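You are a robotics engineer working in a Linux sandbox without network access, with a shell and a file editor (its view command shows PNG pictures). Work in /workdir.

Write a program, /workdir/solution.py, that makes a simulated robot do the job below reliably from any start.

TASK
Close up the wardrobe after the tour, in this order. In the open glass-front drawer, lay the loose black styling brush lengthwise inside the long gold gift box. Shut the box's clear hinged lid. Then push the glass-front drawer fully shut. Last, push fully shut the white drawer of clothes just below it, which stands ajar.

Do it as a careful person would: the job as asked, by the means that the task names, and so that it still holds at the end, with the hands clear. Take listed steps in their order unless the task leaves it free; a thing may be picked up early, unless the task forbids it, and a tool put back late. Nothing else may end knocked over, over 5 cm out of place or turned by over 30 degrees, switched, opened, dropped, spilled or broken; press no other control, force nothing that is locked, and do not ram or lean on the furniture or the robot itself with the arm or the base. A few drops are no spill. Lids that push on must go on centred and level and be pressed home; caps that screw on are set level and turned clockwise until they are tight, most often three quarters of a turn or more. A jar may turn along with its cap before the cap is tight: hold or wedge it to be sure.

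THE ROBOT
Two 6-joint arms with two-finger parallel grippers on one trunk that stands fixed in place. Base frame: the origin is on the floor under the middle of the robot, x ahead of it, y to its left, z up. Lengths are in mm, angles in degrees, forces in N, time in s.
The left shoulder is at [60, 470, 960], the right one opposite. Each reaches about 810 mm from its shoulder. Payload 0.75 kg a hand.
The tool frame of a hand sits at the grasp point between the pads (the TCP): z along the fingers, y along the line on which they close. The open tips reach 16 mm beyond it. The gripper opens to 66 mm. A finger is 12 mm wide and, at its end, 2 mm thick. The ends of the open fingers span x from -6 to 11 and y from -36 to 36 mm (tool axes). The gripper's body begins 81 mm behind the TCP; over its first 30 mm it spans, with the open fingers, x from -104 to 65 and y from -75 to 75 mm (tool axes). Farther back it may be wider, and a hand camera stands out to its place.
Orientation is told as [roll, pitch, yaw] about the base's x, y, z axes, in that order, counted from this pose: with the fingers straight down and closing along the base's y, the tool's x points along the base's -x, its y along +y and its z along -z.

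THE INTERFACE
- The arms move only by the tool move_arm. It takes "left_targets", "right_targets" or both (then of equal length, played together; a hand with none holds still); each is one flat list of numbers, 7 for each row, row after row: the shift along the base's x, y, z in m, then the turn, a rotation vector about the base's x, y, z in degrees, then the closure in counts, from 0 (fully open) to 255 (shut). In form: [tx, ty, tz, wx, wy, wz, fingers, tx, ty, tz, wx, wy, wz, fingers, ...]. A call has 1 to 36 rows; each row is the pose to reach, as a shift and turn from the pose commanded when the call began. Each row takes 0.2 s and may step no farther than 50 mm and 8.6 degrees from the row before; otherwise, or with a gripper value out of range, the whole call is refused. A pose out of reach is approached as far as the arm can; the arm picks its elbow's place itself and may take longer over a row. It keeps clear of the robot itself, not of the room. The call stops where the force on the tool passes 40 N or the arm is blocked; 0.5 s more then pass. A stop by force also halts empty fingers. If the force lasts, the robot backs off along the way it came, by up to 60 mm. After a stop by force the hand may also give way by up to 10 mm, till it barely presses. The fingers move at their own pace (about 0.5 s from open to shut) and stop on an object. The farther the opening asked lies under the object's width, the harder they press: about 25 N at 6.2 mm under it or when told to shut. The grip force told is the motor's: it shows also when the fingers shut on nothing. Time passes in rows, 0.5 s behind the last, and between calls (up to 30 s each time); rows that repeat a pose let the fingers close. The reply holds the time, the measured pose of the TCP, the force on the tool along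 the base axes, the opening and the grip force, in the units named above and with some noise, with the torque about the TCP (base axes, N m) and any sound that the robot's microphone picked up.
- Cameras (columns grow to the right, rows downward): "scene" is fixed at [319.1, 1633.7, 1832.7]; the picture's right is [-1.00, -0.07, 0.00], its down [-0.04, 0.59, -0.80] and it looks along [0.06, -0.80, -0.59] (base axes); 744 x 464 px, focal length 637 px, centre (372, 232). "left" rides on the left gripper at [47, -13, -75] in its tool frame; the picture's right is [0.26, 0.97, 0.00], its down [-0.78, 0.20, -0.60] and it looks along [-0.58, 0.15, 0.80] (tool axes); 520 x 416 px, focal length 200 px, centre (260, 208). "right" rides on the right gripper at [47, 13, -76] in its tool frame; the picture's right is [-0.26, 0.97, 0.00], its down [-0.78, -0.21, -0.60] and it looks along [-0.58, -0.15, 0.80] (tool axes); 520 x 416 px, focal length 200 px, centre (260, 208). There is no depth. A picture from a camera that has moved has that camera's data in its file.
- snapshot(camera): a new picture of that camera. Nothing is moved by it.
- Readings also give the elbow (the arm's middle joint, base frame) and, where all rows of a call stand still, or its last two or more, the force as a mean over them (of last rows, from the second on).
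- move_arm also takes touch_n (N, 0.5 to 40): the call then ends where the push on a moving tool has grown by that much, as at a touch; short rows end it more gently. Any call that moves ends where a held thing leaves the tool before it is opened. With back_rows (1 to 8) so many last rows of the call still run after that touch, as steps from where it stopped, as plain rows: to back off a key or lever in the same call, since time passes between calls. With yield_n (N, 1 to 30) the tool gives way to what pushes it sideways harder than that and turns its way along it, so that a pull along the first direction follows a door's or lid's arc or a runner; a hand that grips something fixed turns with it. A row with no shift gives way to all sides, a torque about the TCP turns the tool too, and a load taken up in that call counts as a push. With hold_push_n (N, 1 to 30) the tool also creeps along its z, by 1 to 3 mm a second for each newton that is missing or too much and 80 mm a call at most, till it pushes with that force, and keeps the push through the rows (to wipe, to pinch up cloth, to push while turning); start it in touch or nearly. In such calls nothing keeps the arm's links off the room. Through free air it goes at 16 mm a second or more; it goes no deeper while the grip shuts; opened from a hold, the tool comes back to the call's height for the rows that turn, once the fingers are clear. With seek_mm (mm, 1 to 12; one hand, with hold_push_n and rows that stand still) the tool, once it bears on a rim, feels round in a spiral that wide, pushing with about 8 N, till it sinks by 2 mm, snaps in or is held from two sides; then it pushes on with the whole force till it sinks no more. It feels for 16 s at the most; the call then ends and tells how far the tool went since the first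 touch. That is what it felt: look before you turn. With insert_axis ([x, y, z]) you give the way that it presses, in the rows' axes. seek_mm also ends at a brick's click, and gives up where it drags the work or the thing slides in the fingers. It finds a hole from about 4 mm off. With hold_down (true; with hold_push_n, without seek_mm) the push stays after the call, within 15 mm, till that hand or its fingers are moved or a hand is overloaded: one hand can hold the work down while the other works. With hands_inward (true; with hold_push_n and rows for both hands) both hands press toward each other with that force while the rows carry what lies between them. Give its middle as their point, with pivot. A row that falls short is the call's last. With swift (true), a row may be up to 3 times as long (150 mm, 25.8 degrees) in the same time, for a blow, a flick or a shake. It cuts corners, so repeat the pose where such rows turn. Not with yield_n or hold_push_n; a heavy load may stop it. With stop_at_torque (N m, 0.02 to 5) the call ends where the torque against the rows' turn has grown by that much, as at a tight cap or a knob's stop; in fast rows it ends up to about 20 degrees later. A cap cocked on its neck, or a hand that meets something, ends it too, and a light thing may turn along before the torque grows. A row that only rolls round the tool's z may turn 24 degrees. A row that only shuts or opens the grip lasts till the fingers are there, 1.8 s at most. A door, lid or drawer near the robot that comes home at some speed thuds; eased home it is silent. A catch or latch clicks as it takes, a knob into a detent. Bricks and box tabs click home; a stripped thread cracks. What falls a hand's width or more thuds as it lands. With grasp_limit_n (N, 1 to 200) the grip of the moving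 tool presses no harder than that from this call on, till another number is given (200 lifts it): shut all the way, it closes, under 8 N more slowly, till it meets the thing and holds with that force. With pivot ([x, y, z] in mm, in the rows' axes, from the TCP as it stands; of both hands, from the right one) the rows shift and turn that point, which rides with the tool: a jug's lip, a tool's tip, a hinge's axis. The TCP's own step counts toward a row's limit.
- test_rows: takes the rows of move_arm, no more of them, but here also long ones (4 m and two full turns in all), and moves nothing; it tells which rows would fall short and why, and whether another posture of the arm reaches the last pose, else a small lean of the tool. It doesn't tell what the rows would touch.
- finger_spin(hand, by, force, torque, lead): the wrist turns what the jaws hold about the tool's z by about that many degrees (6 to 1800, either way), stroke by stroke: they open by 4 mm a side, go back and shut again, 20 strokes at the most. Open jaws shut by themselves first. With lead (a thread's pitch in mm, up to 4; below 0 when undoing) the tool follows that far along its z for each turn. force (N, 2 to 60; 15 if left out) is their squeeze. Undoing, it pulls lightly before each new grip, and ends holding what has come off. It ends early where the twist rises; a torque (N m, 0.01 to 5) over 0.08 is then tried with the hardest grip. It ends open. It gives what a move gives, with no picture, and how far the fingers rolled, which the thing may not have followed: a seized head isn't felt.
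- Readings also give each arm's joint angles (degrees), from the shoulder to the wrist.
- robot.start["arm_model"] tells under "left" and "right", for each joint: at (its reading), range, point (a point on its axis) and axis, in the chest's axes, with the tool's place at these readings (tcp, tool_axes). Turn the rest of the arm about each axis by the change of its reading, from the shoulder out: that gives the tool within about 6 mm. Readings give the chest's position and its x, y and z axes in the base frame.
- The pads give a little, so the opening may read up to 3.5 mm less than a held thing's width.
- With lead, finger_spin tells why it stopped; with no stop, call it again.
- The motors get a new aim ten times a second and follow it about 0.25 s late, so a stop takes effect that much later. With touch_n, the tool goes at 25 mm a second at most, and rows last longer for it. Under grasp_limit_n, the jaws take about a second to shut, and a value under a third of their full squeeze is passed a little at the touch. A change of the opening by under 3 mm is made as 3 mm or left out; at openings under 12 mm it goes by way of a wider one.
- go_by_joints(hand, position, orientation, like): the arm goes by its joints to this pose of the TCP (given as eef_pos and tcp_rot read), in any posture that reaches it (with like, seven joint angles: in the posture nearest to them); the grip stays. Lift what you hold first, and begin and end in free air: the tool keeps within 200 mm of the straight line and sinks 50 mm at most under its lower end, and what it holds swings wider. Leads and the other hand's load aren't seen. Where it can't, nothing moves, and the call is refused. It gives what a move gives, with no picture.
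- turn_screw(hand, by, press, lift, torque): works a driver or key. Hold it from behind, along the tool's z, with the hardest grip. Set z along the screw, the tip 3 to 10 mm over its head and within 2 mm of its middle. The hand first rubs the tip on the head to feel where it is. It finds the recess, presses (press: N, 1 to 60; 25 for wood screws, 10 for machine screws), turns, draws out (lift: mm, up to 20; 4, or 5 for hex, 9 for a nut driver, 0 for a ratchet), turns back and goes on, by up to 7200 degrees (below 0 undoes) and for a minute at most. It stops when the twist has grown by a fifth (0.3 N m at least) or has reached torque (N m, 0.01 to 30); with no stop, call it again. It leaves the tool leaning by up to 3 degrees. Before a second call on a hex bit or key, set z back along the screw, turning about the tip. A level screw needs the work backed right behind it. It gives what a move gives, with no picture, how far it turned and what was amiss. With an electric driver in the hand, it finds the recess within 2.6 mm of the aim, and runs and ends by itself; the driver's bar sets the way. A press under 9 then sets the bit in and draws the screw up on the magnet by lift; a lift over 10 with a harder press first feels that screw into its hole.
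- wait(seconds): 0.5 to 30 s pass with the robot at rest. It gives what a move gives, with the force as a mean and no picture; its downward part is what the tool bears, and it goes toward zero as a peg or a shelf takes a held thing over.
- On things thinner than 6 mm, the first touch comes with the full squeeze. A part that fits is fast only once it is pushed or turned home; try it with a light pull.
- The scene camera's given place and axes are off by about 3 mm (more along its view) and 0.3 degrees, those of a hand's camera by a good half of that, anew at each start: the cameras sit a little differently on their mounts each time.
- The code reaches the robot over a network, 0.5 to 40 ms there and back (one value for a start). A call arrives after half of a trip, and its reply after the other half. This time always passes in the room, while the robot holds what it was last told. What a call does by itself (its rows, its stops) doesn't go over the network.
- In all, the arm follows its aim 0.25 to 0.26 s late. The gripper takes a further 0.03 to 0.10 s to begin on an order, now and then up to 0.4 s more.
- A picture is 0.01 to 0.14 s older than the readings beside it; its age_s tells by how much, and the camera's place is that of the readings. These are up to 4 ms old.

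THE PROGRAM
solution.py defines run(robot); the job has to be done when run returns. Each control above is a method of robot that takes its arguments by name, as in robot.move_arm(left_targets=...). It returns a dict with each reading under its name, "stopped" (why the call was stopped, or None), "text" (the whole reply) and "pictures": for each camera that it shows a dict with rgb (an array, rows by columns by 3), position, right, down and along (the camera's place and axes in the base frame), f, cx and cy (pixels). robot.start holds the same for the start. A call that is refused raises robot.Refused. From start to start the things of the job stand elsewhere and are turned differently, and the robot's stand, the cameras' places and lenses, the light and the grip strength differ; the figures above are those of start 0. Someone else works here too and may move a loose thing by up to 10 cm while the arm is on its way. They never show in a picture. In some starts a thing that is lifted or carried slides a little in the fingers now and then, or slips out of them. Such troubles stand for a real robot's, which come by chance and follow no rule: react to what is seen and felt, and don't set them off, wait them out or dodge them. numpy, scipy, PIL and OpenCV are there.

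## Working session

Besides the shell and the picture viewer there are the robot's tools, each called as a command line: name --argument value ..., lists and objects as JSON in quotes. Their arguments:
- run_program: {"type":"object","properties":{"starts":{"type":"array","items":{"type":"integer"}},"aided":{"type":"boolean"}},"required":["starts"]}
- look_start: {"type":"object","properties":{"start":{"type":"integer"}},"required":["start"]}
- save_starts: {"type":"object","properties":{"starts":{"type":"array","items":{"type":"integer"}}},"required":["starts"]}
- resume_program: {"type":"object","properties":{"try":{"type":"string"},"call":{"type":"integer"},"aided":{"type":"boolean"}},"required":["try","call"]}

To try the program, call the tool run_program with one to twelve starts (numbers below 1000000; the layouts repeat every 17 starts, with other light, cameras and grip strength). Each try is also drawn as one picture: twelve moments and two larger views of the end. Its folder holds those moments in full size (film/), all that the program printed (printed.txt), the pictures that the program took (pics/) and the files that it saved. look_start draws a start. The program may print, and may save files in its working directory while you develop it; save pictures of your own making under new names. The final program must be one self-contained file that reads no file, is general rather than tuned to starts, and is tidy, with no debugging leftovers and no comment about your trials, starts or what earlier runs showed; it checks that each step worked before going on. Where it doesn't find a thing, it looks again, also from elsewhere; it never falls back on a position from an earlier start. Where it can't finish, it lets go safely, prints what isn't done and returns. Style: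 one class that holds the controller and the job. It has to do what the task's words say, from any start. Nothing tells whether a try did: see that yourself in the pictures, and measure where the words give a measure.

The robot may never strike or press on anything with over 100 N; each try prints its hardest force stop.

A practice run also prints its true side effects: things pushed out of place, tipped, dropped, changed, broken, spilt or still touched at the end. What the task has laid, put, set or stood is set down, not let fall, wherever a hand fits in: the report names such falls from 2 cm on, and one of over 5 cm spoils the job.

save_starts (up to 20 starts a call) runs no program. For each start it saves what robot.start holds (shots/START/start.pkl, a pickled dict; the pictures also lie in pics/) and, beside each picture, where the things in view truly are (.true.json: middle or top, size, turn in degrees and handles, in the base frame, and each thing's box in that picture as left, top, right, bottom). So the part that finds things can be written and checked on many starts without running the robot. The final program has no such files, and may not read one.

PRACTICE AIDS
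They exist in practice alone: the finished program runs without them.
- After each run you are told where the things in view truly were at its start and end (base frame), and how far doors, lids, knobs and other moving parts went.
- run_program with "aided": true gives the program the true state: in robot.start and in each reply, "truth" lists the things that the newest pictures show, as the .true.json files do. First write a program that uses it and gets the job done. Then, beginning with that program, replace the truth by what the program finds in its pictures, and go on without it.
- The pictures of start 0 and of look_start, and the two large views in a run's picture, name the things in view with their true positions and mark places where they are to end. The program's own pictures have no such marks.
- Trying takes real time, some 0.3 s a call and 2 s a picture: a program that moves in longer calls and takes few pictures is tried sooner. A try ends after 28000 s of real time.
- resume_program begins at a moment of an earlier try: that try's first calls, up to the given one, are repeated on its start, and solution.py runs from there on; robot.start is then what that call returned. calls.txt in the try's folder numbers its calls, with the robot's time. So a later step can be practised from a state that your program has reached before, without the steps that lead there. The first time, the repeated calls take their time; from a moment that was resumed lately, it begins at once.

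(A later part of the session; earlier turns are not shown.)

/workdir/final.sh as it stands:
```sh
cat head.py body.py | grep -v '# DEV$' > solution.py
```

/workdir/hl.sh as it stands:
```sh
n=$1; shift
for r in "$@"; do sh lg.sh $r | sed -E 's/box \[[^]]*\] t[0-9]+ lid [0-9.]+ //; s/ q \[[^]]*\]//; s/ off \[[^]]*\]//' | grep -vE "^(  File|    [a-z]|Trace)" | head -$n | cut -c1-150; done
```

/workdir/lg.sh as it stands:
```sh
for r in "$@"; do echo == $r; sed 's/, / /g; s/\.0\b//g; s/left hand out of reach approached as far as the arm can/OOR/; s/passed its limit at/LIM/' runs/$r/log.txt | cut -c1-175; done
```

run_program --starts '[319,320,321,322,323,324,325,326,327,328,329,330]' --aided true

```text
start 319: the program ran to its end; ended at 189 s after 167 calls; force stops 11, the hardest at 42 N; side effects: none; picture: runs/074_start319/film.png
truly, at the start (base frame, mm): styling brush middle [354.0, 492.0, 705.0], turned 125.0 degrees; gift box middle [313.0, 78.0, 717.0], turned -92.0 degrees; gift box lid middle [376.0, 74.0, 794.0], turned to 110.0 degrees (shut 0.0, open 130.0); glass-front drawer middle [545.0, 403.0, 709.0], slid to 360.0 (shut 0.0, open 420.0); mascara tube middle [320.0, 205.0, 694.0], turned -91.0 degrees; headphones middle [575.0, 57.0, 722.0], turned -92.0 degrees; rolled socks middle [700.0, 447.0, 905.0], turned -91.0 degrees; microphone case middle [555.0, 613.0, 781.0], turned -88.0 degrees; rolled socks middle [703.0, 557.0, 905.0], turned -98.0 degrees; battery case middle [498.0, 270.0, 728.0], turned -91.0 degrees; rolled belt middle [703.0, 267.0, 899.0], turned -92.0 degrees; rolled socks middle [708.0, 667.0, 905.0], turned -105.0 degrees; memory card case middle [433.0, 687.0, 708.0], turned -92.0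 degrees
truly, at the end (base frame, mm): styling brush middle [699.0, 60.0, 725.0], turned 88.0 degrees; gift box middle [699.0, 63.0, 717.0], turned -91.0 degrees; gift box lid middle [698.0, 62.0, 749.0], turned to -0.0 degrees (shut 0.0, open 130.0); glass-front drawer middle [904.0, 390.0, 709.0], slid to 0.0 (shut 0.0, open 420.0); sweater drawer middle [866.0, 391.0, 523.0], slid to 0.0 (shut 0.0, open 420.0); rolled socks middle [700.0, 447.0, 905.0], turned -91.0 degrees; rolled socks middle [703.0, 557.0, 905.0], turned -98.0 degrees; rolled belt middle [703.0, 267.0, 899.0], turned -92.0 degrees; rolled socks middle [708.0, 667.0, 905.0], turned -105.0 degrees; mascara tube middle [680.0, 192.0, 694.0], turned -91.0 degrees; sock drawer middle [866.0, 391.0, 912.0], slid to 0.0 (shut 0.0, open 420.0); rolled socks middle [712.0, 777.0, 905.0], turned -112.0 degrees; memory card case middle [793.0, 674.0, 708.0], turned -92.0 degrees; filter wallet middle [702.0, 770.0, 689.0], turned -92.0 degrees; battery case middle [857.0, 256.0, 728.0], turned -91.0 degrees
truly, parts that move: gift box lid turns from 0 (shut) to 130 (open) degrees: 110 at the start, -0 to 130 on the way, -0 at the end; glass-front drawer slides from 0 (shut) to 420 (open) mm: 360 at the start, -0 to 360 on the way, 0 at the end; sock drawer slides from 0 (shut) to 420 (open) mm: 0 at the start, 0 to 0 on the way, 0 at the end; sweater drawer slides from 0 (shut) to 420 (open) mm: 90 at the start, -0 to 90 on the way, 0 at the end; loungewear drawer slides from 0 (shut) to 420 (open) mm: 0 at the start, 0 to 0 on the way, 0 at the end

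start 320: the program ran to its end; ended at 160 s after 132 calls; force stops 4, the hardest at 45 N; side effects: none; picture: runs/074_start320/film.png
truly, at the start (base frame, mm): styling brush middle [337.0, 179.0, 705.0], turned -102.0 degrees; gift box middle [288.0, -149.0, 717.0], turned -89.0 degrees; gift box lid middle [351.0, -150.0, 794.0], turned to 110.0 degrees (shut 0.0, open 130.0); glass-front drawer middle [504.0, 187.0, 709.0], slid to 360.0 (shut 0.0, open 420.0); microphone case middle [505.0, 397.0, 781.0], turned -85.0 degrees; battery case middle [463.0, 51.0, 728.0], turned -88.0 degrees; mascara tube middle [289.0, -21.0, 694.0], turned -88.0 degrees; memory card case middle [379.0, 465.0, 708.0], turned -89.0 degrees; ring light case middle [575.0, 402.0, 723.0], turned -89.0 degrees; camera middle [628.0, 88.0, 730.0], turned -79.0 degrees; rolled socks middle [767.0, 239.0, 905.0], turned -60.0 degrees; headphones middle [550.0, -158.0, 722.0], turned -89.0 degrees
truly, at the end (base frame, mm): styling brush middle [682.0, -144.0, 725.0], turned -90.0 degrees; gift box middle [678.0, -144.0, 717.0], turned -90.0 degrees; gift box lid middle [678.0, -145.0, 749.0], turned to -0.0 degrees (shut 0.0, open 130.0); glass-front drawer middle [864.0, 190.0, 709.0], slid to -0.0 (shut 0.0, open 420.0); sweater drawer middle [826.0, 190.0, 523.0], slid to 0.0 (shut 0.0, open 420.0); filter wallet middle [644.0, 561.0, 689.0], turned -89.0 degrees; memory card case middle [739.0, 469.0, 708.0], turned -89.0 degrees; power bank middle [742.0, 606.0, 728.0], turned -89.0 degrees; rolled socks middle [767.0, 239.0, 905.0], turned -60.0 degrees; striped top middle [822.0, 397.0, 595.0], its own corners (two of the hem, then the upper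 outer ends) [[594.0, 634.0, 583.0], [601.0, 142.0, 607.0], [1040.0, 232.0, 586.0], [1035.0, 564.0, 587.0]], the middle of its top edge [1018.0, 398.0, 586.0], 90% lying open; microphone case middle [865.0, 400.0, 781.0], turned -85.0 degrees
truly, parts that move: gift box lid turns from 0 (shut) to 130 (open) degrees: 110 at the start, -0 to 130 on the way, -0 at the end; glass-front drawer slides from 0 (shut) to 420 (open) mm: 360 at the start, -0 to 360 on the way, -0 at the end; sock drawer slides from 0 (shut) to 420 (open) mm: 0 at the start, 0 to 0 on the way, 0 at the end; sweater drawer slides from 0 (shut) to 420 (open) mm: 90 at the start, -0 to 90 on the way, 0 at the end

start 321: the program ran to its end; ended at 143 s after 110 calls; force stops 5, the hardest at 46 N; side effects: none; picture: runs/074_start321/film.png
truly, at the start (base frame, mm): styling brush middle [324.0, 340.0, 705.0], turned -87.0 degrees; gift box middle [341.0, -52.0, 717.0], turned -85.0 degrees; gift box lid middle [405.0, -48.0, 794.0], turned to 110.0 degrees (shut 0.0, open 130.0); glass-front drawer middle [529.0, 300.0, 709.0], slid to 360.0 (shut 0.0, open 420.0); sweater drawer middle [760.0, 322.0, 523.0], slid to 90.0 (shut 0.0, open 420.0); microphone case middle [512.0, 510.0, 781.0], turned -81.0 degrees; mascara tube middle [332.0, 75.0, 694.0], turned -84.0 degrees; rolled socks middle [677.0, 364.0, 905.0], turned -84.0 degrees; rolled socks middle [666.0, 474.0, 905.0], turned -91.0 degrees; battery case middle [499.0, 162.0, 728.0], turned -84.0 degrees; headphones middle [604.0, -39.0, 722.0], turned -85.0 degrees; rolled socks middle [656.0, 583.0, 905.0], turned -98.0 degrees; memory card case middle [381.0, 568.0, 708.0], turned -85.0 degrees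; ring light case middle [581.0, 521.0, 723.0], turned -85.0 degrees; rolled belt middle [703.0, 186.0, 899.0], turned -85.0 degrees; rolled socks middle [645.0, 693.0, 905.0], turned -105.0 degrees
truly, at the end (base frame, mm): styling brush middle [720.0, -14.0, 725.0], turned -86.0 degrees; gift box middle [715.0, -16.0, 717.0], turned -85.0 degrees; gift box lid middle [714.0, -17.0, 749.0], turned to -0.0 degrees (shut 0.0, open 130.0); glass-front drawer middle [887.0, 334.0, 709.0], slid to 0.0 (shut 0.0, open 420.0); sweater drawer middle [849.0, 330.0, 523.0], slid to 0.0 (shut 0.0, open 420.0); rolled socks middle [666.0, 474.0, 905.0], turned -91.0 degrees; rolled socks middle [656.0, 583.0, 905.0], turned -98.0 degrees; rolled socks middle [677.0, 364.0, 905.0], turned -84.0 degrees; rolled socks middle [645.0, 693.0, 905.0], turned -105.0 degrees; filter wallet middle [637.0, 685.0, 689.0], turned -85.0 degrees; memory card case middle [739.0, 601.0, 708.0], turned -85.0 degrees; rolled belt middle [703.0, 186.0, 899.0], turned -85.0 degrees; power bank middle [730.0, 738.0, 728.0], turned -85.0 degrees; striped top middle [828.0, 537.0, 595.0], its own corners (two of the hem, then the upper outer ends) [[581.0, 753.0, 583.0], [629.0, 265.0, 607.0], [1059.0, 390.0, 586.0], [1026.0, 722.0, 586.0]], the middle of its top edge [1023.0, 554.0, 586.0], 90% lying open; microphone case middle [870.0, 543.0, 781.0], turned -81.0 degrees; sock drawer middle [849.0, 330.0, 912.0], slid to 0.0 (shut 0.0, open 420.0)
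truly, parts that move: gift box lid turns from 0 (shut) to 130 (open) degrees: 110 at the start, -0 to 130 on the way, -0 at the end; glass-front drawer slides from 0 (shut) to 420 (open) mm: 360 at the start, -0 to 360 on the way, 0 at the end; sweater drawer slides from 0 (shut) to 420 (open) mm: 90 at the start, -0 to 90 on the way, 0 at the end; sock drawer slides from 0 (shut) to 420 (open) mm: 0 at the start, 0 to 0 on the way, 0 at the end

start 322: the program ran to its end; ended at 203 s after 176 calls; force stops 29, the hardest at 40 N; side effects: none; picture: runs/074_start322/film.png
truly, at the start (base frame, mm): styling brush middle [367.0, 327.0, 705.0], turned -108.0 degrees; gift box middle [373.0, -63.0, 717.0], turned -84.0 degrees; gift box lid middle [436.0, -58.0, 794.0], turned to 110.0 degrees (shut 0.0, open 130.0); glass-front drawer middle [558.0, 291.0, 709.0], slid to 360.0 (shut 0.0, open 420.0); microphone case middle [539.0, 500.0, 781.0], turned -80.0 degrees; mascara tube middle [363.0, 64.0, 694.0], turned -83.0 degrees; headphones middle [635.0, -48.0, 722.0], turned -84.0 degrees; battery case middle [530.0, 153.0, 728.0], turned -83.0 degrees; memory card case middle [408.0, 557.0, 708.0], turned -84.0 degrees; ring light case middle [608.0, 513.0, 723.0], turned -84.0 degrees
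truly, at the end (base frame, mm): styling brush middle [763.0, -22.0, 725.0], turned -88.0 degrees; gift box middle [763.0, -23.0, 717.0], turned -87.0 degrees; gift box lid middle [763.0, -24.0, 749.0], turned to -0.0 degrees (shut 0.0, open 130.0); glass-front drawer middle [916.0, 328.0, 709.0], slid to -0.0 (shut 0.0, open 420.0); sweater drawer middle [878.0, 324.0, 523.0], slid to 0.0 (shut 0.0, open 420.0); filter wallet middle [663.0, 677.0, 689.0], turned -84.0 degrees; power bank middle [756.0, 731.0, 728.0], turned -84.0 degrees; striped top middle [855.0, 530.0, 595.0], its own corners (two of the hem, then the upper outer ends) [[606.0, 745.0, 583.0], [658.0, 256.0, 607.0], [1087.0, 386.0, 586.0], [1052.0, 716.0, 586.0]], the middle of its top edge [1050.0, 549.0, 586.0], 90% lying open; microphone case middle [897.0, 537.0, 781.0], turned -80.0 degrees
truly, parts that move: gift box lid turns from 0 (shut) to 130 (open) degrees: 110 at the start, -0 to 130 on the way, -0 at the end; glass-front drawer slides from 0 (shut) to 420 (open) mm: 360 at the start, -0 to 360 on the way, -0 at the end; sock drawer slides from 0 (shut) to 420 (open) mm: 0 at the start, 0 to 0 on the way, 0 at the end; sweater drawer slides from 0 (shut) to 420 (open) mm: 90 at the start, -0 to 90 on the way, 0 at the end; loungewear drawer slides from 0 (shut) to 420 (open) mm: 0 at the start, 0 to 0 on the way, 0 at the end

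start 323: the program ran to its end; ended at 120 s after 105 calls; force stops 5, the hardest at 40 N; side effects: none; picture: runs/074_start323/film.png
truly, at the start (base frame, mm): styling brush middle [409.0, 519.0, 705.0], turned -105.0 degrees; gift box middle [347.0, 149.0, 717.0], turned -95.0 degrees; gift box lid middle [410.0, 142.0, 794.0], turned to 110.0 degrees (shut 0.0, open 130.0); glass-front drawer middle [596.0, 461.0, 709.0], slid to 360.0 (shut 0.0, open 420.0); sweater drawer middle [827.0, 440.0, 523.0], slid to 90.0 (shut 0.0, open 420.0); shoe wax lid middle [670.0, -510.0, 867.0], turned -95.0 degrees; tin of shoe wax middle [670.0, -510.0, 860.0], turned -95.0 degrees; folded glasses middle [669.0, -630.0, 871.0], turned -95.0 degrees; mascara tube middle [361.0, 276.0, 694.0], turned -94.0 degrees; trainer middle [786.0, -340.0, 907.0], turned 175.0 degrees; battery case middle [542.0, 330.0, 728.0], turned -94.0 degrees
truly, at the end (base frame, mm): styling brush middle [724.0, 114.0, 725.0], turned -94.0 degrees; gift box middle [719.0, 114.0, 717.0], turned -95.0 degrees; gift box lid middle [719.0, 113.0, 749.0], turned to -0.0 degrees (shut 0.0, open 130.0); glass-front drawer middle [955.0, 428.0, 709.0], slid to -0.0 (shut 0.0, open 420.0); sweater drawer middle [916.0, 432.0, 523.0], slid to 0.0 (shut 0.0, open 420.0); mascara tube middle [719.0, 243.0, 694.0], turned -94.0 degrees; sock drawer middle [916.0, 432.0, 912.0], slid to 0.0 (shut 0.0, open 420.0); battery case middle [900.0, 298.0, 728.0], turned -94.0 degrees; shoe wax lid middle [670.0, -510.0, 867.0], turned -95.0 degrees; tin of shoe wax middle [670.0, -510.0, 860.0], turned -95.0 degrees
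truly, parts that move: gift box lid turns from 0 (shut) to 130 (open) degrees: 110 at the start, -0 to 130 on the way, -0 at the end; glass-front drawer slides from 0 (shut) to 420 (open) mm: 360 at the start, -0 to 360 on the way, -0 at the end; sweater drawer slides from 0 (shut) to 420 (open) mm: 90 at the start, -0 to 90 on the way, 0 at the end; sock drawer slides from 0 (shut) to 420 (open) mm: 0 at the start, 0 to 0 on the way, 0 at the end; loungewear drawer slides from 0 (shut) to 420 (open) mm: 0 at the start, 0 to 0 on the way, 0 at the end

start 324: the program ran to its end; ended at 158 s after 124 calls; force stops 4, the hardest at 40 N; side effects: none; picture: runs/074_start324/film.png
truly, at the start (base frame, mm): styling brush middle [316.0, 295.0, 705.0], turned -104.0 degrees; gift box middle [340.0, -89.0, 717.0], turned -85.0 degrees; gift box lid middle [403.0, -84.0, 794.0], turned to 110.0 degrees (shut 0.0, open 130.0); glass-front drawer middle [529.0, 263.0, 709.0], slid to 360.0 (shut 0.0, open 420.0); mascara tube middle [331.0, 39.0, 694.0], turned -84.0 degrees; rolled socks middle [677.0, 327.0, 905.0], turned -84.0 degrees; battery case middle [499.0, 125.0, 728.0], turned -84.0 degrees; headphones middle [602.0, -76.0, 722.0], turned -85.0 degrees; rolled belt middle [703.0, 148.0, 899.0], turned -85.0 degrees; microphone case middle [513.0, 473.0, 781.0], turned -81.0 degrees; rolled socks middle [667.0, 437.0, 905.0], turned -91.0 degrees
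truly, at the end (base frame, mm): styling brush middle [737.0, -55.0, 725.0], turned -87.0 degrees; gift box middle [730.0, -52.0, 717.0], turned -86.0 degrees; gift box lid middle [730.0, -53.0, 749.0], turned to -0.0 degrees (shut 0.0, open 130.0); glass-front drawer middle [887.0, 296.0, 709.0], slid to 0.0 (shut 0.0, open 420.0); sweater drawer middle [849.0, 292.0, 523.0], slid to 0.0 (shut 0.0, open 420.0); rolled socks middle [657.0, 546.0, 905.0], turned -98.0 degrees; rolled socks middle [667.0, 437.0, 905.0], turned -91.0 degrees; rolled socks middle [647.0, 656.0, 905.0], turned -105.0 degrees; rolled socks middle [677.0, 327.0, 905.0], turned -84.0 degrees; filter wallet middle [638.0, 648.0, 689.0], turned -85.0 degrees; memory card case middle [740.0, 564.0, 708.0], turned -85.0 degrees; power bank middle [732.0, 700.0, 728.0], turned -85.0 degrees; rolled belt middle [703.0, 148.0, 899.0], turned -85.0 degrees; microphone case middle [871.0, 505.0, 781.0], turned -81.0 degrees
truly, parts that move: gift box lid turns from 0 (shut) to 130 (open) degrees: 110 at the start, -0 to 130 on the way, -0 at the end; glass-front drawer slides from 0 (shut) to 420 (open) mm: 360 at the start, -0 to 360 on the way, 0 at the end; sock drawer slides from 0 (shut) to 420 (open) mm: 0 at the start, 0 to 0 on the way, 0 at the end; sweater drawer slides from 0 (shut) to 420 (open) mm: 90 at the start, -0 to 90 on the way, 0 at the end; loungewear drawer slides from 0 (shut) to 420 (open) mm: 0 at the start, 0 to 0 on the way, 0 at the end

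start 325: the program ran to its end; ended at 183 s after 140 calls; force stops 4, the hardest at 53 N; side effects: none; picture: runs/074_start325/film.png
truly, at the start (base frame, mm): styling brush middle [335.0, 258.0, 705.0], turned 132.0 degrees; gift box middle [356.0, -124.0, 717.0], turned -85.0 degrees; gift box lid middle [419.0, -119.0, 794.0], turned to 110.0 degrees (shut 0.0, open 130.0); glass-front drawer middle [544.0, 228.0, 709.0], slid to 360.0 (shut 0.0, open 420.0); mascara tube middle [346.0, 3.0, 694.0], turned -84.0 degrees; battery case middle [514.0, 90.0, 728.0], turned -84.0 degrees; headphones middle [618.0, -112.0, 722.0], turned -85.0 degrees
truly, at the end (base frame, mm): styling brush middle [742.0, -91.0, 725.0], turned -85.0 degrees; gift box middle [740.0, -89.0, 717.0], turned -84.0 degrees; gift box lid middle [740.0, -90.0, 749.0], turned to -0.0 degrees (shut 0.0, open 130.0); glass-front drawer middle [903.0, 261.0, 709.0], slid to 0.0 (shut 0.0, open 420.0); sweater drawer middle [865.0, 257.0, 523.0], slid to 0.0 (shut 0.0, open 420.0); filter wallet middle [653.0, 613.0, 689.0], turned -85.0 degrees; memory card case middle [755.0, 529.0, 708.0], turned -85.0 degrees; power bank middle [747.0, 665.0, 728.0], turned -85.0 degrees; striped top middle [844.0, 464.0, 595.0], its own corners (two of the hem, then the upper outer ends) [[598.0, 682.0, 583.0], [644.0, 192.0, 607.0], [1075.0, 317.0, 586.0], [1042.0, 648.0, 586.0]], the middle of its top edge [1039.0, 481.0, 586.0], 90% lying open; microphone case middle [886.0, 470.0, 781.0], turned -81.0 degrees
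truly, parts that move: gift box lid turns from 0 (shut) to 130 (open) degrees: 110 at the start, -0 to 130 on the way, -0 at the end; glass-front drawer slides from 0 (shut) to 420 (open) mm: 360 at the start, -0 to 360 on the way, 0 at the end; sock drawer slides from 0 (shut) to 420 (open) mm: 0 at the start, 0 to 0 on the way, 0 at the end; sweater drawer slides from 0 (shut) to 420 (open) mm: 90 at the start, -0 to 90 on the way, 0 at the end

start 326: the program ran to its end; ended at 257 s after 199 calls; force stops 4, the hardest at 42 N; side effects: none; picture: runs/074_start326/film.png
truly, at the start (base frame, mm): styling brush middle [359.0, 314.0, 705.0], turned 109.0 degrees; gift box middle [322.0, -130.0, 717.0], turned -88.0 degrees; gift box lid middle [385.0, -129.0, 794.0], turned to 110.0 degrees (shut 0.0, open 130.0); glass-front drawer middle [528.0, 212.0, 709.0], slid to 360.0 (shut 0.0, open 420.0); sweater drawer middle [759.0, 222.0, 523.0], slid to 90.0 (shut 0.0, open 420.0); battery case middle [491.0, 76.0, 728.0], turned -87.0 degrees; rolled socks middle [679.0, 268.0, 905.0], turned -87.0 degrees; rolled belt middle [696.0, 89.0, 899.0], turned -88.0 degrees; microphone case middle [522.0, 422.0, 781.0], turned -84.0 degrees; mascara tube middle [319.0, -2.0, 694.0], turned -87.0 degrees; rolled socks middle [674.0, 378.0, 905.0], turned -94.0 degrees; headphones middle [585.0, -131.0, 722.0], turned -88.0 degrees; camera middle [654.0, 117.0, 730.0], turned -78.0 degrees; memory card case middle [394.0, 487.0, 708.0], turned -88.0 degrees; ring light case middle [592.0, 430.0, 723.0], turned -88.0 degrees; rolled socks middle [670.0, 488.0, 905.0], turned -101.0 degrees
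truly, at the end (base frame, mm): styling brush middle [710.0, -110.0, 725.0], turned -87.0 degrees; gift box middle [703.0, -114.0, 717.0], turned -88.0 degrees; gift box lid middle [702.0, -115.0, 749.0], turned to -0.0 degrees (shut 0.0, open 130.0); glass-front drawer middle [887.0, 227.0, 709.0], slid to 0.0 (shut 0.0, open 420.0); sweater drawer middle [849.0, 225.0, 523.0], slid to 0.0 (shut 0.0, open 420.0); rolled socks middle [670.0, 488.0, 905.0], turned -101.0 degrees; rolled socks middle [674.0, 378.0, 905.0], turned -94.0 degrees; rolled socks middle [665.0, 598.0, 905.0], turned -108.0 degrees; filter wallet middle [656.0, 591.0, 689.0], turned -88.0 degrees; rolled socks middle [679.0, 268.0, 905.0], turned -87.0 degrees; power bank middle [752.0, 639.0, 728.0], turned -88.0 degrees; striped top middle [839.0, 433.0, 595.0], its own corners (two of the hem, then the upper outer ends) [[604.0, 662.0, 583.0], [626.0, 171.0, 607.0], [1062.0, 274.0, 586.0], [1047.0, 607.0, 586.0]], the middle of its top edge [1035.0, 440.0, 586.0], 90% lying open; microphone case middle [882.0, 437.0, 781.0], turned -84.0 degrees; rolled belt middle [696.0, 89.0, 899.0], turned -88.0 degrees
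truly, parts that move: gift box lid turns from 0 (shut) to 130 (open) degrees: 110 at the start, -0 to 130 on the way, -0 at the end; glass-front drawer slides from 0 (shut) to 420 (open) mm: 360 at the start, -0 to 360.2 on the way, 0 at the end; sweater drawer slides from 0 (shut) to 420 (open) mm: 90 at the start, -0 to 90 on the way, 0 at the end; sock drawer slides from 0 (shut) to 420 (open) mm: 0 at the start, 0 to 0 on the way, 0 at the end

start 327: the program ran to its end; ended at 155 s after 106 calls; force stops 4, the hardest at 40 N; side effects: none; picture: runs/074_start327/film.png
truly, at the start (base frame, mm): styling brush middle [372.0, 362.0, 705.0], turned -79.0 degrees; gift box middle [315.0, -35.0, 717.0], turned -94.0 degrees; gift box lid middle [378.0, -40.0, 794.0], turned to 110.0 degrees (shut 0.0, open 130.0); glass-front drawer middle [556.0, 284.0, 709.0], slid to 360.0 (shut 0.0, open 420.0); mascara tube middle [326.0, 92.0, 694.0], turned -93.0 degrees; headphones middle [576.0, -63.0, 722.0], turned -94.0 degrees; battery case middle [505.0, 152.0, 728.0], turned -93.0 degrees; microphone case middle [572.0, 493.0, 781.0], turned -90.0 degrees; wristwatch middle [777.0, -61.0, 885.0], turned -4.0 degrees; memory card case middle [452.0, 571.0, 708.0], turned -94.0 degrees
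truly, at the end (base frame, mm): styling brush middle [700.0, -59.0, 725.0], turned 86.0 degrees; gift box middle [698.0, -59.0, 717.0], turned -93.0 degrees; gift box lid middle [697.0, -60.0, 749.0], turned to -0.0 degrees (shut 0.0, open 130.0); glass-front drawer middle [915.0, 261.0, 709.0], slid to 0.0 (shut 0.0, open 420.0); sweater drawer middle [877.0, 263.0, 523.0], slid to 0.0 (shut 0.0, open 420.0); rolled socks middle [829.0, 427.0, 905.0], turned -72.0 degrees; filter wallet middle [723.0, 647.0, 689.0], turned -94.0 degrees; rolled socks middle [821.0, 317.0, 905.0], turned -65.0 degrees; memory card case middle [811.0, 548.0, 708.0], turned -94.0 degrees; power bank middle [824.0, 684.0, 728.0], turned -94.0 degrees; sock drawer middle [877.0, 263.0, 912.0], slid to 0.0 (shut 0.0, open 420.0); striped top middle [889.0, 470.0, 595.0], its own corners (two of the hem, then the upper outer ends) [[679.0, 723.0, 583.0], [649.0, 233.0, 607.0], [1094.0, 289.0, 586.0], [1113.0, 622.0, 587.0]], the middle of its top edge [1084.0, 457.0, 586.0], 90% lying open; microphone case middle [931.0, 470.0, 781.0], turned -90.0 degrees; rolled belt middle [840.0, 135.0, 899.0], turned -84.0 degrees
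truly, parts that move: gift box lid turns from 0 (shut) to 130 (open) degrees: 110 at the start, -0 to 130 on the way, -0 at the end; glass-front drawer slides from 0 (shut) to 420 (open) mm: 360 at the start, -0 to 360 on the way, 0 at the end; sock drawer slides from 0 (shut) to 420 (open) mm: 0 at the start, 0 to 0 on the way, 0 at the end; sweater drawer slides from 0 (shut) to 420 (open) mm: 90 at the start, -0 to 90 on the way, 0 at the end; loungewear drawer slides from 0 (shut) to 420 (open) mm: 0 at the start, 0 to 0 on the way, 0 at the end

start 328: the program ran to its end; ended at 198 s after 164 calls; force stops 4, the hardest at 40 N; side effects: none; picture: runs/074_start328/film.png
truly, at the start (base frame, mm): styling brush middle [375.0, 210.0, 705.0], turned -89.0 degrees; gift box middle [329.0, -141.0, 717.0], turned -87.0 degrees; gift box lid middle [392.0, -139.0, 794.0], turned to 110.0 degrees (shut 0.0, open 130.0); glass-front drawer middle [533.0, 203.0, 709.0], slid to 360.0 (shut 0.0, open 420.0); sweater drawer middle [764.0, 213.0, 523.0], slid to 90.0 (shut 0.0, open 420.0); mascara tube middle [325.0, -13.0, 694.0], turned -86.0 degrees; battery case middle [497.0, 66.0, 728.0], turned -86.0 degrees; microphone case middle [526.0, 413.0, 781.0], turned -83.0 degrees; headphones middle [591.0, -140.0, 722.0], turned -87.0 degrees
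truly, at the end (base frame, mm): styling brush middle [722.0, -121.0, 725.0], turned -87.0 degrees; gift box middle [717.0, -122.0, 717.0], turned -87.0 degrees; gift box lid middle [716.0, -123.0, 749.0], turned to -0.0 degrees (shut 0.0, open 130.0); glass-front drawer middle [892.0, 219.0, 709.0], slid to 0.0 (shut 0.0, open 420.0); sweater drawer middle [854.0, 217.0, 523.0], slid to 0.0 (shut 0.0, open 420.0); filter wallet middle [659.0, 582.0, 689.0], turned -87.0 degrees; memory card case middle [758.0, 493.0, 708.0], turned -87.0 degrees; power bank middle [755.0, 630.0, 728.0], turned -87.0 degrees; striped top middle [843.0, 425.0, 595.0], its own corners (two of the hem, then the upper outer ends) [[607.0, 653.0, 583.0], [631.0, 162.0, 607.0], [1067.0, 267.0, 586.0], [1050.0, 600.0, 586.0]], the middle of its top edge [1039.0, 433.0, 586.0], 90% lying open; microphone case middle [886.0, 429.0, 781.0], turned -83.0 degrees
truly, parts that move: gift box lid turns from 0 (shut) to 130 (open) degrees: 110 at the start, -0 to 130 on the way, -0 at the end; glass-front drawer slides from 0 (shut) to 420 (open) mm: 360 at the start, -0 to 360 on the way, 0 at the end; sweater drawer slides from 0 (shut) to 420 (open) mm: 90 at the start, -0 to 90 on the way, 0 at the end; sock drawer slides from 0 (shut) to 420 (open) mm: 0 at the start, 0 to 0 on the way, 0 at the end

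start 329: the program ran to its end; ended at 177 s after 139 calls; force stops 5, the hardest at 40 N; side effects: none; picture: runs/074_start329/film.png
truly, at the start (base frame, mm): styling brush middle [353.0, 288.0, 705.0], turned 67.0 degrees; gift box middle [332.0, -125.0, 717.0], turned -88.0 degrees; gift box lid middle [395.0, -123.0, 794.0], turned to 110.0 degrees (shut 0.0, open 130.0); glass-front drawer middle [538.0, 217.0, 709.0], slid to 360.0 (shut 0.0, open 420.0); sweater drawer middle [770.0, 226.0, 523.0], slid to 90.0 (shut 0.0, open 420.0); battery case middle [501.0, 81.0, 728.0], turned -87.0 degrees; mascara tube middle [329.0, 3.0, 694.0], turned -87.0 degrees; rolled socks middle [689.0, 273.0, 905.0], turned -87.0 degrees; rolled belt middle [706.0, 93.0, 899.0], turned -88.0 degrees; microphone case middle [533.0, 427.0, 781.0], turned -84.0 degrees; headphones middle [594.0, -126.0, 722.0], turned -88.0 degrees; rolled socks middle [685.0, 383.0, 905.0], turned -94.0 degrees; camera middle [665.0, 122.0, 730.0], turned -78.0 degrees; memory card case middle [405.0, 492.0, 708.0], turned -88.0 degrees; ring light case middle [603.0, 435.0, 723.0], turned -88.0 degrees; rolled socks middle [681.0, 493.0, 905.0], turned -101.0 degrees
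truly, at the end (base frame, mm): styling brush middle [729.0, -109.0, 725.0], turned -89.0 degrees; gift box middle [723.0, -110.0, 717.0], turned -89.0 degrees; gift box lid middle [722.0, -111.0, 749.0], turned to -0.0 degrees (shut 0.0, open 130.0); glass-front drawer middle [898.0, 231.0, 709.0], slid to 0.0 (shut 0.0, open 420.0); sweater drawer middle [860.0, 229.0, 523.0], slid to 0.0 (shut 0.0, open 420.0); rolled socks middle [681.0, 493.0, 905.0], turned -101.0 degrees; rolled socks middle [676.0, 603.0, 905.0], turned -108.0 degrees; rolled socks middle [685.0, 383.0, 905.0], turned -94.0 degrees; filter wallet middle [668.0, 595.0, 689.0], turned -88.0 degrees; rolled socks middle [689.0, 273.0, 905.0], turned -87.0 degrees; power bank middle [764.0, 643.0, 728.0], turned -88.0 degrees; striped top middle [850.0, 437.0, 595.0], its own corners (two of the hem, then the upper outer ends) [[615.0, 666.0, 583.0], [636.0, 176.0, 607.0], [1073.0, 278.0, 586.0], [1058.0, 610.0, 586.0]], the middle of its top edge [1046.0, 444.0, 586.0], 90% lying open; microphone case middle [893.0, 441.0, 781.0], turned -84.0 degrees
truly, parts that move: gift box lid turns from 0 (shut) to 130 (open) degrees: 110 at the start, -0 to 130 on the way, -0 at the end; glass-front drawer slides from 0 (shut) to 420 (open) mm: 360 at the start, -0 to 360 on the way, 0 at the end; sweater drawer slides from 0 (shut) to 420 (open) mm: 90 at the start, -0 to 90 on the way, 0 at the end; sock drawer slides from 0 (shut) to 420 (open) mm: 0 at the start, 0 to 0 on the way, 0 at the end

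start 330: the program ran to its end; ended at 156 s after 111 calls; force stops 4, the hardest at 57 N; side effects: none; picture: runs/074_start330/film.png
truly, at the start (base frame, mm): styling brush middle [298.0, 311.0, 705.0], turned 121.0 degrees; gift box middle [336.0, -88.0, 717.0], turned -84.0 degrees; gift box lid middle [399.0, -82.0, 794.0], turned to 110.0 degrees (shut 0.0, open 130.0); glass-front drawer middle [516.0, 268.0, 709.0], slid to 360.0 (shut 0.0, open 420.0); mascara tube middle [324.0, 39.0, 694.0], turned -83.0 degrees; battery case middle [490.0, 129.0, 728.0], turned -83.0 degrees; headphones middle [598.0, -70.0, 722.0], turned -84.0 degrees; rolled belt middle [693.0, 157.0, 899.0], turned -84.0 degrees; rolled socks middle [663.0, 335.0, 905.0], turned -83.0 degrees
truly, at the end (base frame, mm): styling brush middle [716.0, -46.0, 725.0], turned -86.0 degrees; gift box middle [715.0, -46.0, 717.0], turned -84.0 degrees; gift box lid middle [714.0, -47.0, 749.0], turned to -0.0 degrees (shut 0.0, open 130.0); glass-front drawer middle [874.0, 308.0, 709.0], slid to -0.0 (shut 0.0, open 420.0); sweater drawer middle [836.0, 304.0, 523.0], slid to 0.0 (shut 0.0, open 420.0); rolled socks middle [638.0, 553.0, 905.0], turned -97.0 degrees; rolled socks middle [650.0, 444.0, 905.0], turned -90.0 degrees; filter wallet middle [617.0, 655.0, 689.0], turned -84.0 degrees; rolled socks middle [663.0, 335.0, 905.0], turned -83.0 degrees; memory card case middle [721.0, 573.0, 708.0], turned -84.0 degrees; power bank middle [710.0, 709.0, 728.0], turned -84.0 degrees; striped top middle [811.0, 510.0, 595.0], its own corners (two of the hem, then the upper outer ends) [[560.0, 721.0, 583.0], [617.0, 234.0, 607.0], [1045.0, 368.0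, 586.0], [1005.0, 698.0, 587.0]], the middle of its top edge [1006.0, 531.0, 586.0], 90% lying open; microphone case middle [853.0, 517.0, 781.0], turned -80.0 degrees; rolled belt middle [693.0, 157.0, 899.0], turned -84.0 degrees
truly, parts that move: gift box lid turns from 0 (shut) to 130 (open) degrees: 110 at the start, -0 to 130 on the way, -0 at the end; glass-front drawer slides from 0 (shut) to 420 (open) mm: 360 at the start, -0 to 360 on the way, -0 at the end; sock drawer slides from 0 (shut) to 420 (open) mm: 0 at the start, 0 to 0 on the way, 0 at the end; sweater drawer slides from 0 (shut) to 420 (open) mm: 90 at the start, -0 to 90 on the way, 0 at the end; loungewear drawer slides from 0 (shut) to 420 (open) mm: 0 at the start, 0 to 0 on the way, 0 at the end
```

```bash
cd /workdir; ls runs | tail -2; sh hl.sh 400 074_start322 | sed -n '/GLASS/,$p' | grep -v '!!' | sed 's/ w 0[.0-9]* / /' | cut -c1-100
```

```text
074_start329
074_start330
GLASS [-10.5 -39.6 -1] 0.044 tip [-26 -41 863] now 359.9
  > push 133 [-12.5 -40.9 829.3] F [-31.1 18.2 13.2] glass 358.8 low None
  > push 134.1 [-5.2 -40.8 826.8] F [7.8 -9.5 -2.6] glass 342.8 low None
  > push 135.4 [5.2 -39.8 825.3] F [8.5 -9.7 -2.2] glass 335.3 low None
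  > push 136.7 [13.1 -40.1 824.5] F [7.7 -7 -1.4] glass 327.5 low None
  > push 137.9 [20.1 -38.8 821.5] F [8.7 -7.8 -2.7] glass 318.1 low None
  > push 139.2 [28.5 -38.2 819.9] F [9.2 -8.3 -1.7] glass 308.2 low None
  > push 140.5 [37.1 -37.8 819.2] F [8.4 -8.2 -0.5] glass 300.6 low None
  > push 141.8 [44.5 -37.1 819] F [9 -6.9 -0.6] glass 294.9 low None
  > push 143 [49.6 -37.1 817.8] F [8.8 -6.5 -0.1] glass 289.2 low None
  > push 144.2 [54.8 -37.1 817.9] F [8.3 -6.1 0.5] glass 284.5 low None
  > push 145.4 [59 -37.7 816.7] F [8.8 -6.3 -0.4] glass 278.5 low None
  > push 146.6 [65.6 -37.7 816.8] F [8.3 -6.8 0.5] glass 273.2 low None
  > push 147.8 [70 -36.7 814.7] F [9.3 -6.8 -1.3] glass 265.2 low None
  > push 149.1 [77.8 -37.7 815] F [9.6 -6.5 -0.3] glass 259.6 low None
  > push 150.3 [84 -36.6 813.1] F [10.7 -7.8 -2.6] glass 250.5 low None
  > push 151.6 [92.1 -37.1 813.8] F [7.1 -5.3 -1.4] glass 246.7 low None
  > push 152.8 [96.5 -37.9 812.9] F [8.5 -6.1 -0.4] glass 241.2 low None
  > push 154 [102.4 -37.6 811.7] F [9 -6.3 -1.3] glass 233.8 low None
  > push 155.3 [109.3 -38 812.1] F [8.1 -5.6 -0.8] glass 228.1 low None
  > push 156.6 [114.7 -38.1 811.3] F [8 -5.2 -1.3] glass 223.3 low None
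  > push 157.8 [120 -38.8 810.8] F [8.5 -5 -0.7] glass 218.4 low None
  > push 159.1 [123.9 -39.9 810.2] F [8 -4.2 -1] glass 214 low None
  > push 160.3 [129 -40.1 809.8] F [8.9 -4.5 -1] glass 209 low None
  > push 161.6 [134.3 -41.9 809.6] F [8.9 -5.1 -1.6] glass 202.2 low None
  > push 163.4 [155.2 -44.2 815.3] F [9.1 -5.4 -2.5] glass 183.4 low None
  > push 164.6 [160.2 -42.8 816.3] F [-29.7 5.1 -7.9] glass 182.1 low None
GLASS [166.5 -38.9 -1] 0.047 tip [135 -40 865] now 181.7
  > push 174.8 [158.5 218.9 810.5] F [-24.6 -1.9 -4.2] glass 181.7 low None
  > push 178.2 [309.7 218.7 801.9] F [-34.4 -2.6 16.2] glass 30.3 low 90
  > push 179.1 [312.2 219 801.6] F [8.4 2 -1] glass 27.3 low 90
  > push 182.8 [340 219.3 799.5] F [-2 -0.1 3.2] glass -0 low 90
  > push 184.1 [340.1 219.3 797.6] F [-3.3 -1.2 3.3] glass -0 low 90
  > push 191.2 [259.4 219.4 615.8] F [-13.2 -0.4 2.6] glass -0 low 79.8
  > push 192.8 [310.8 219.9 612.3] F [-15.9 -3.8 13.7] glass -0 low 28.5
  > push 196.7 [339.7 220.3 605.1] F [2.4 0.4 1] glass -0 low -0
  > push 198.6 [339.7 220.1 597.2] F [5.3 -0.3 -2.8] glass -0 low -0
```

```bash
cd /workdir && sh final.sh && cp solution.py final_v2.py && awk 'length>120' solution.py; python - <<'E'
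import ast,re
s=open('solution.py').read();t=ast.parse(s)
names=[n.id for a in t.body if isinstance(a,ast.Assign) for tg in a.targets for n in ast.walk(tg) if isinstance(n,ast.Name)]
names+=[n.name for n in ast.walk(t) if isinstance(n,(ast.FunctionDef,ast.ClassDef))]
print('unused',[n for n in names if len(re.findall(r'\b%s\b'%n,s))<2 and n!='__init__'])
for f in ast.walk(t):
    if isinstance(f,ast.FunctionDef):
        st={n.id for n in ast.walk(f) if isinstance(n,ast.Name) and isinstance(n.ctx,ast.Store)}|{a.arg for a in f.args.args}
        ld={n.id for n in ast.walk(f) if isinstance(n,ast.Name) and isinstance(n.ctx,ast.Load)}
        if st-ld-{'_'}: print(f.name,st-ld-{'_'})
print(len(s.splitlines()),'lines')
E
grep -nE 'note\(|DEV|dbg|truth|pickle|open\(|print\(|sleep' solution.py; grep -nE '^class ' solution.py
```

```text
unused []
1261 lines
1254:                print('Stopped: %s. Not done: %s.' % (trouble, ', '.join(name for _, name in steps[done:])))
184:class Unfinished(Exception):
188:class Slipped(Exception):
192:class WardrobeJob:
```

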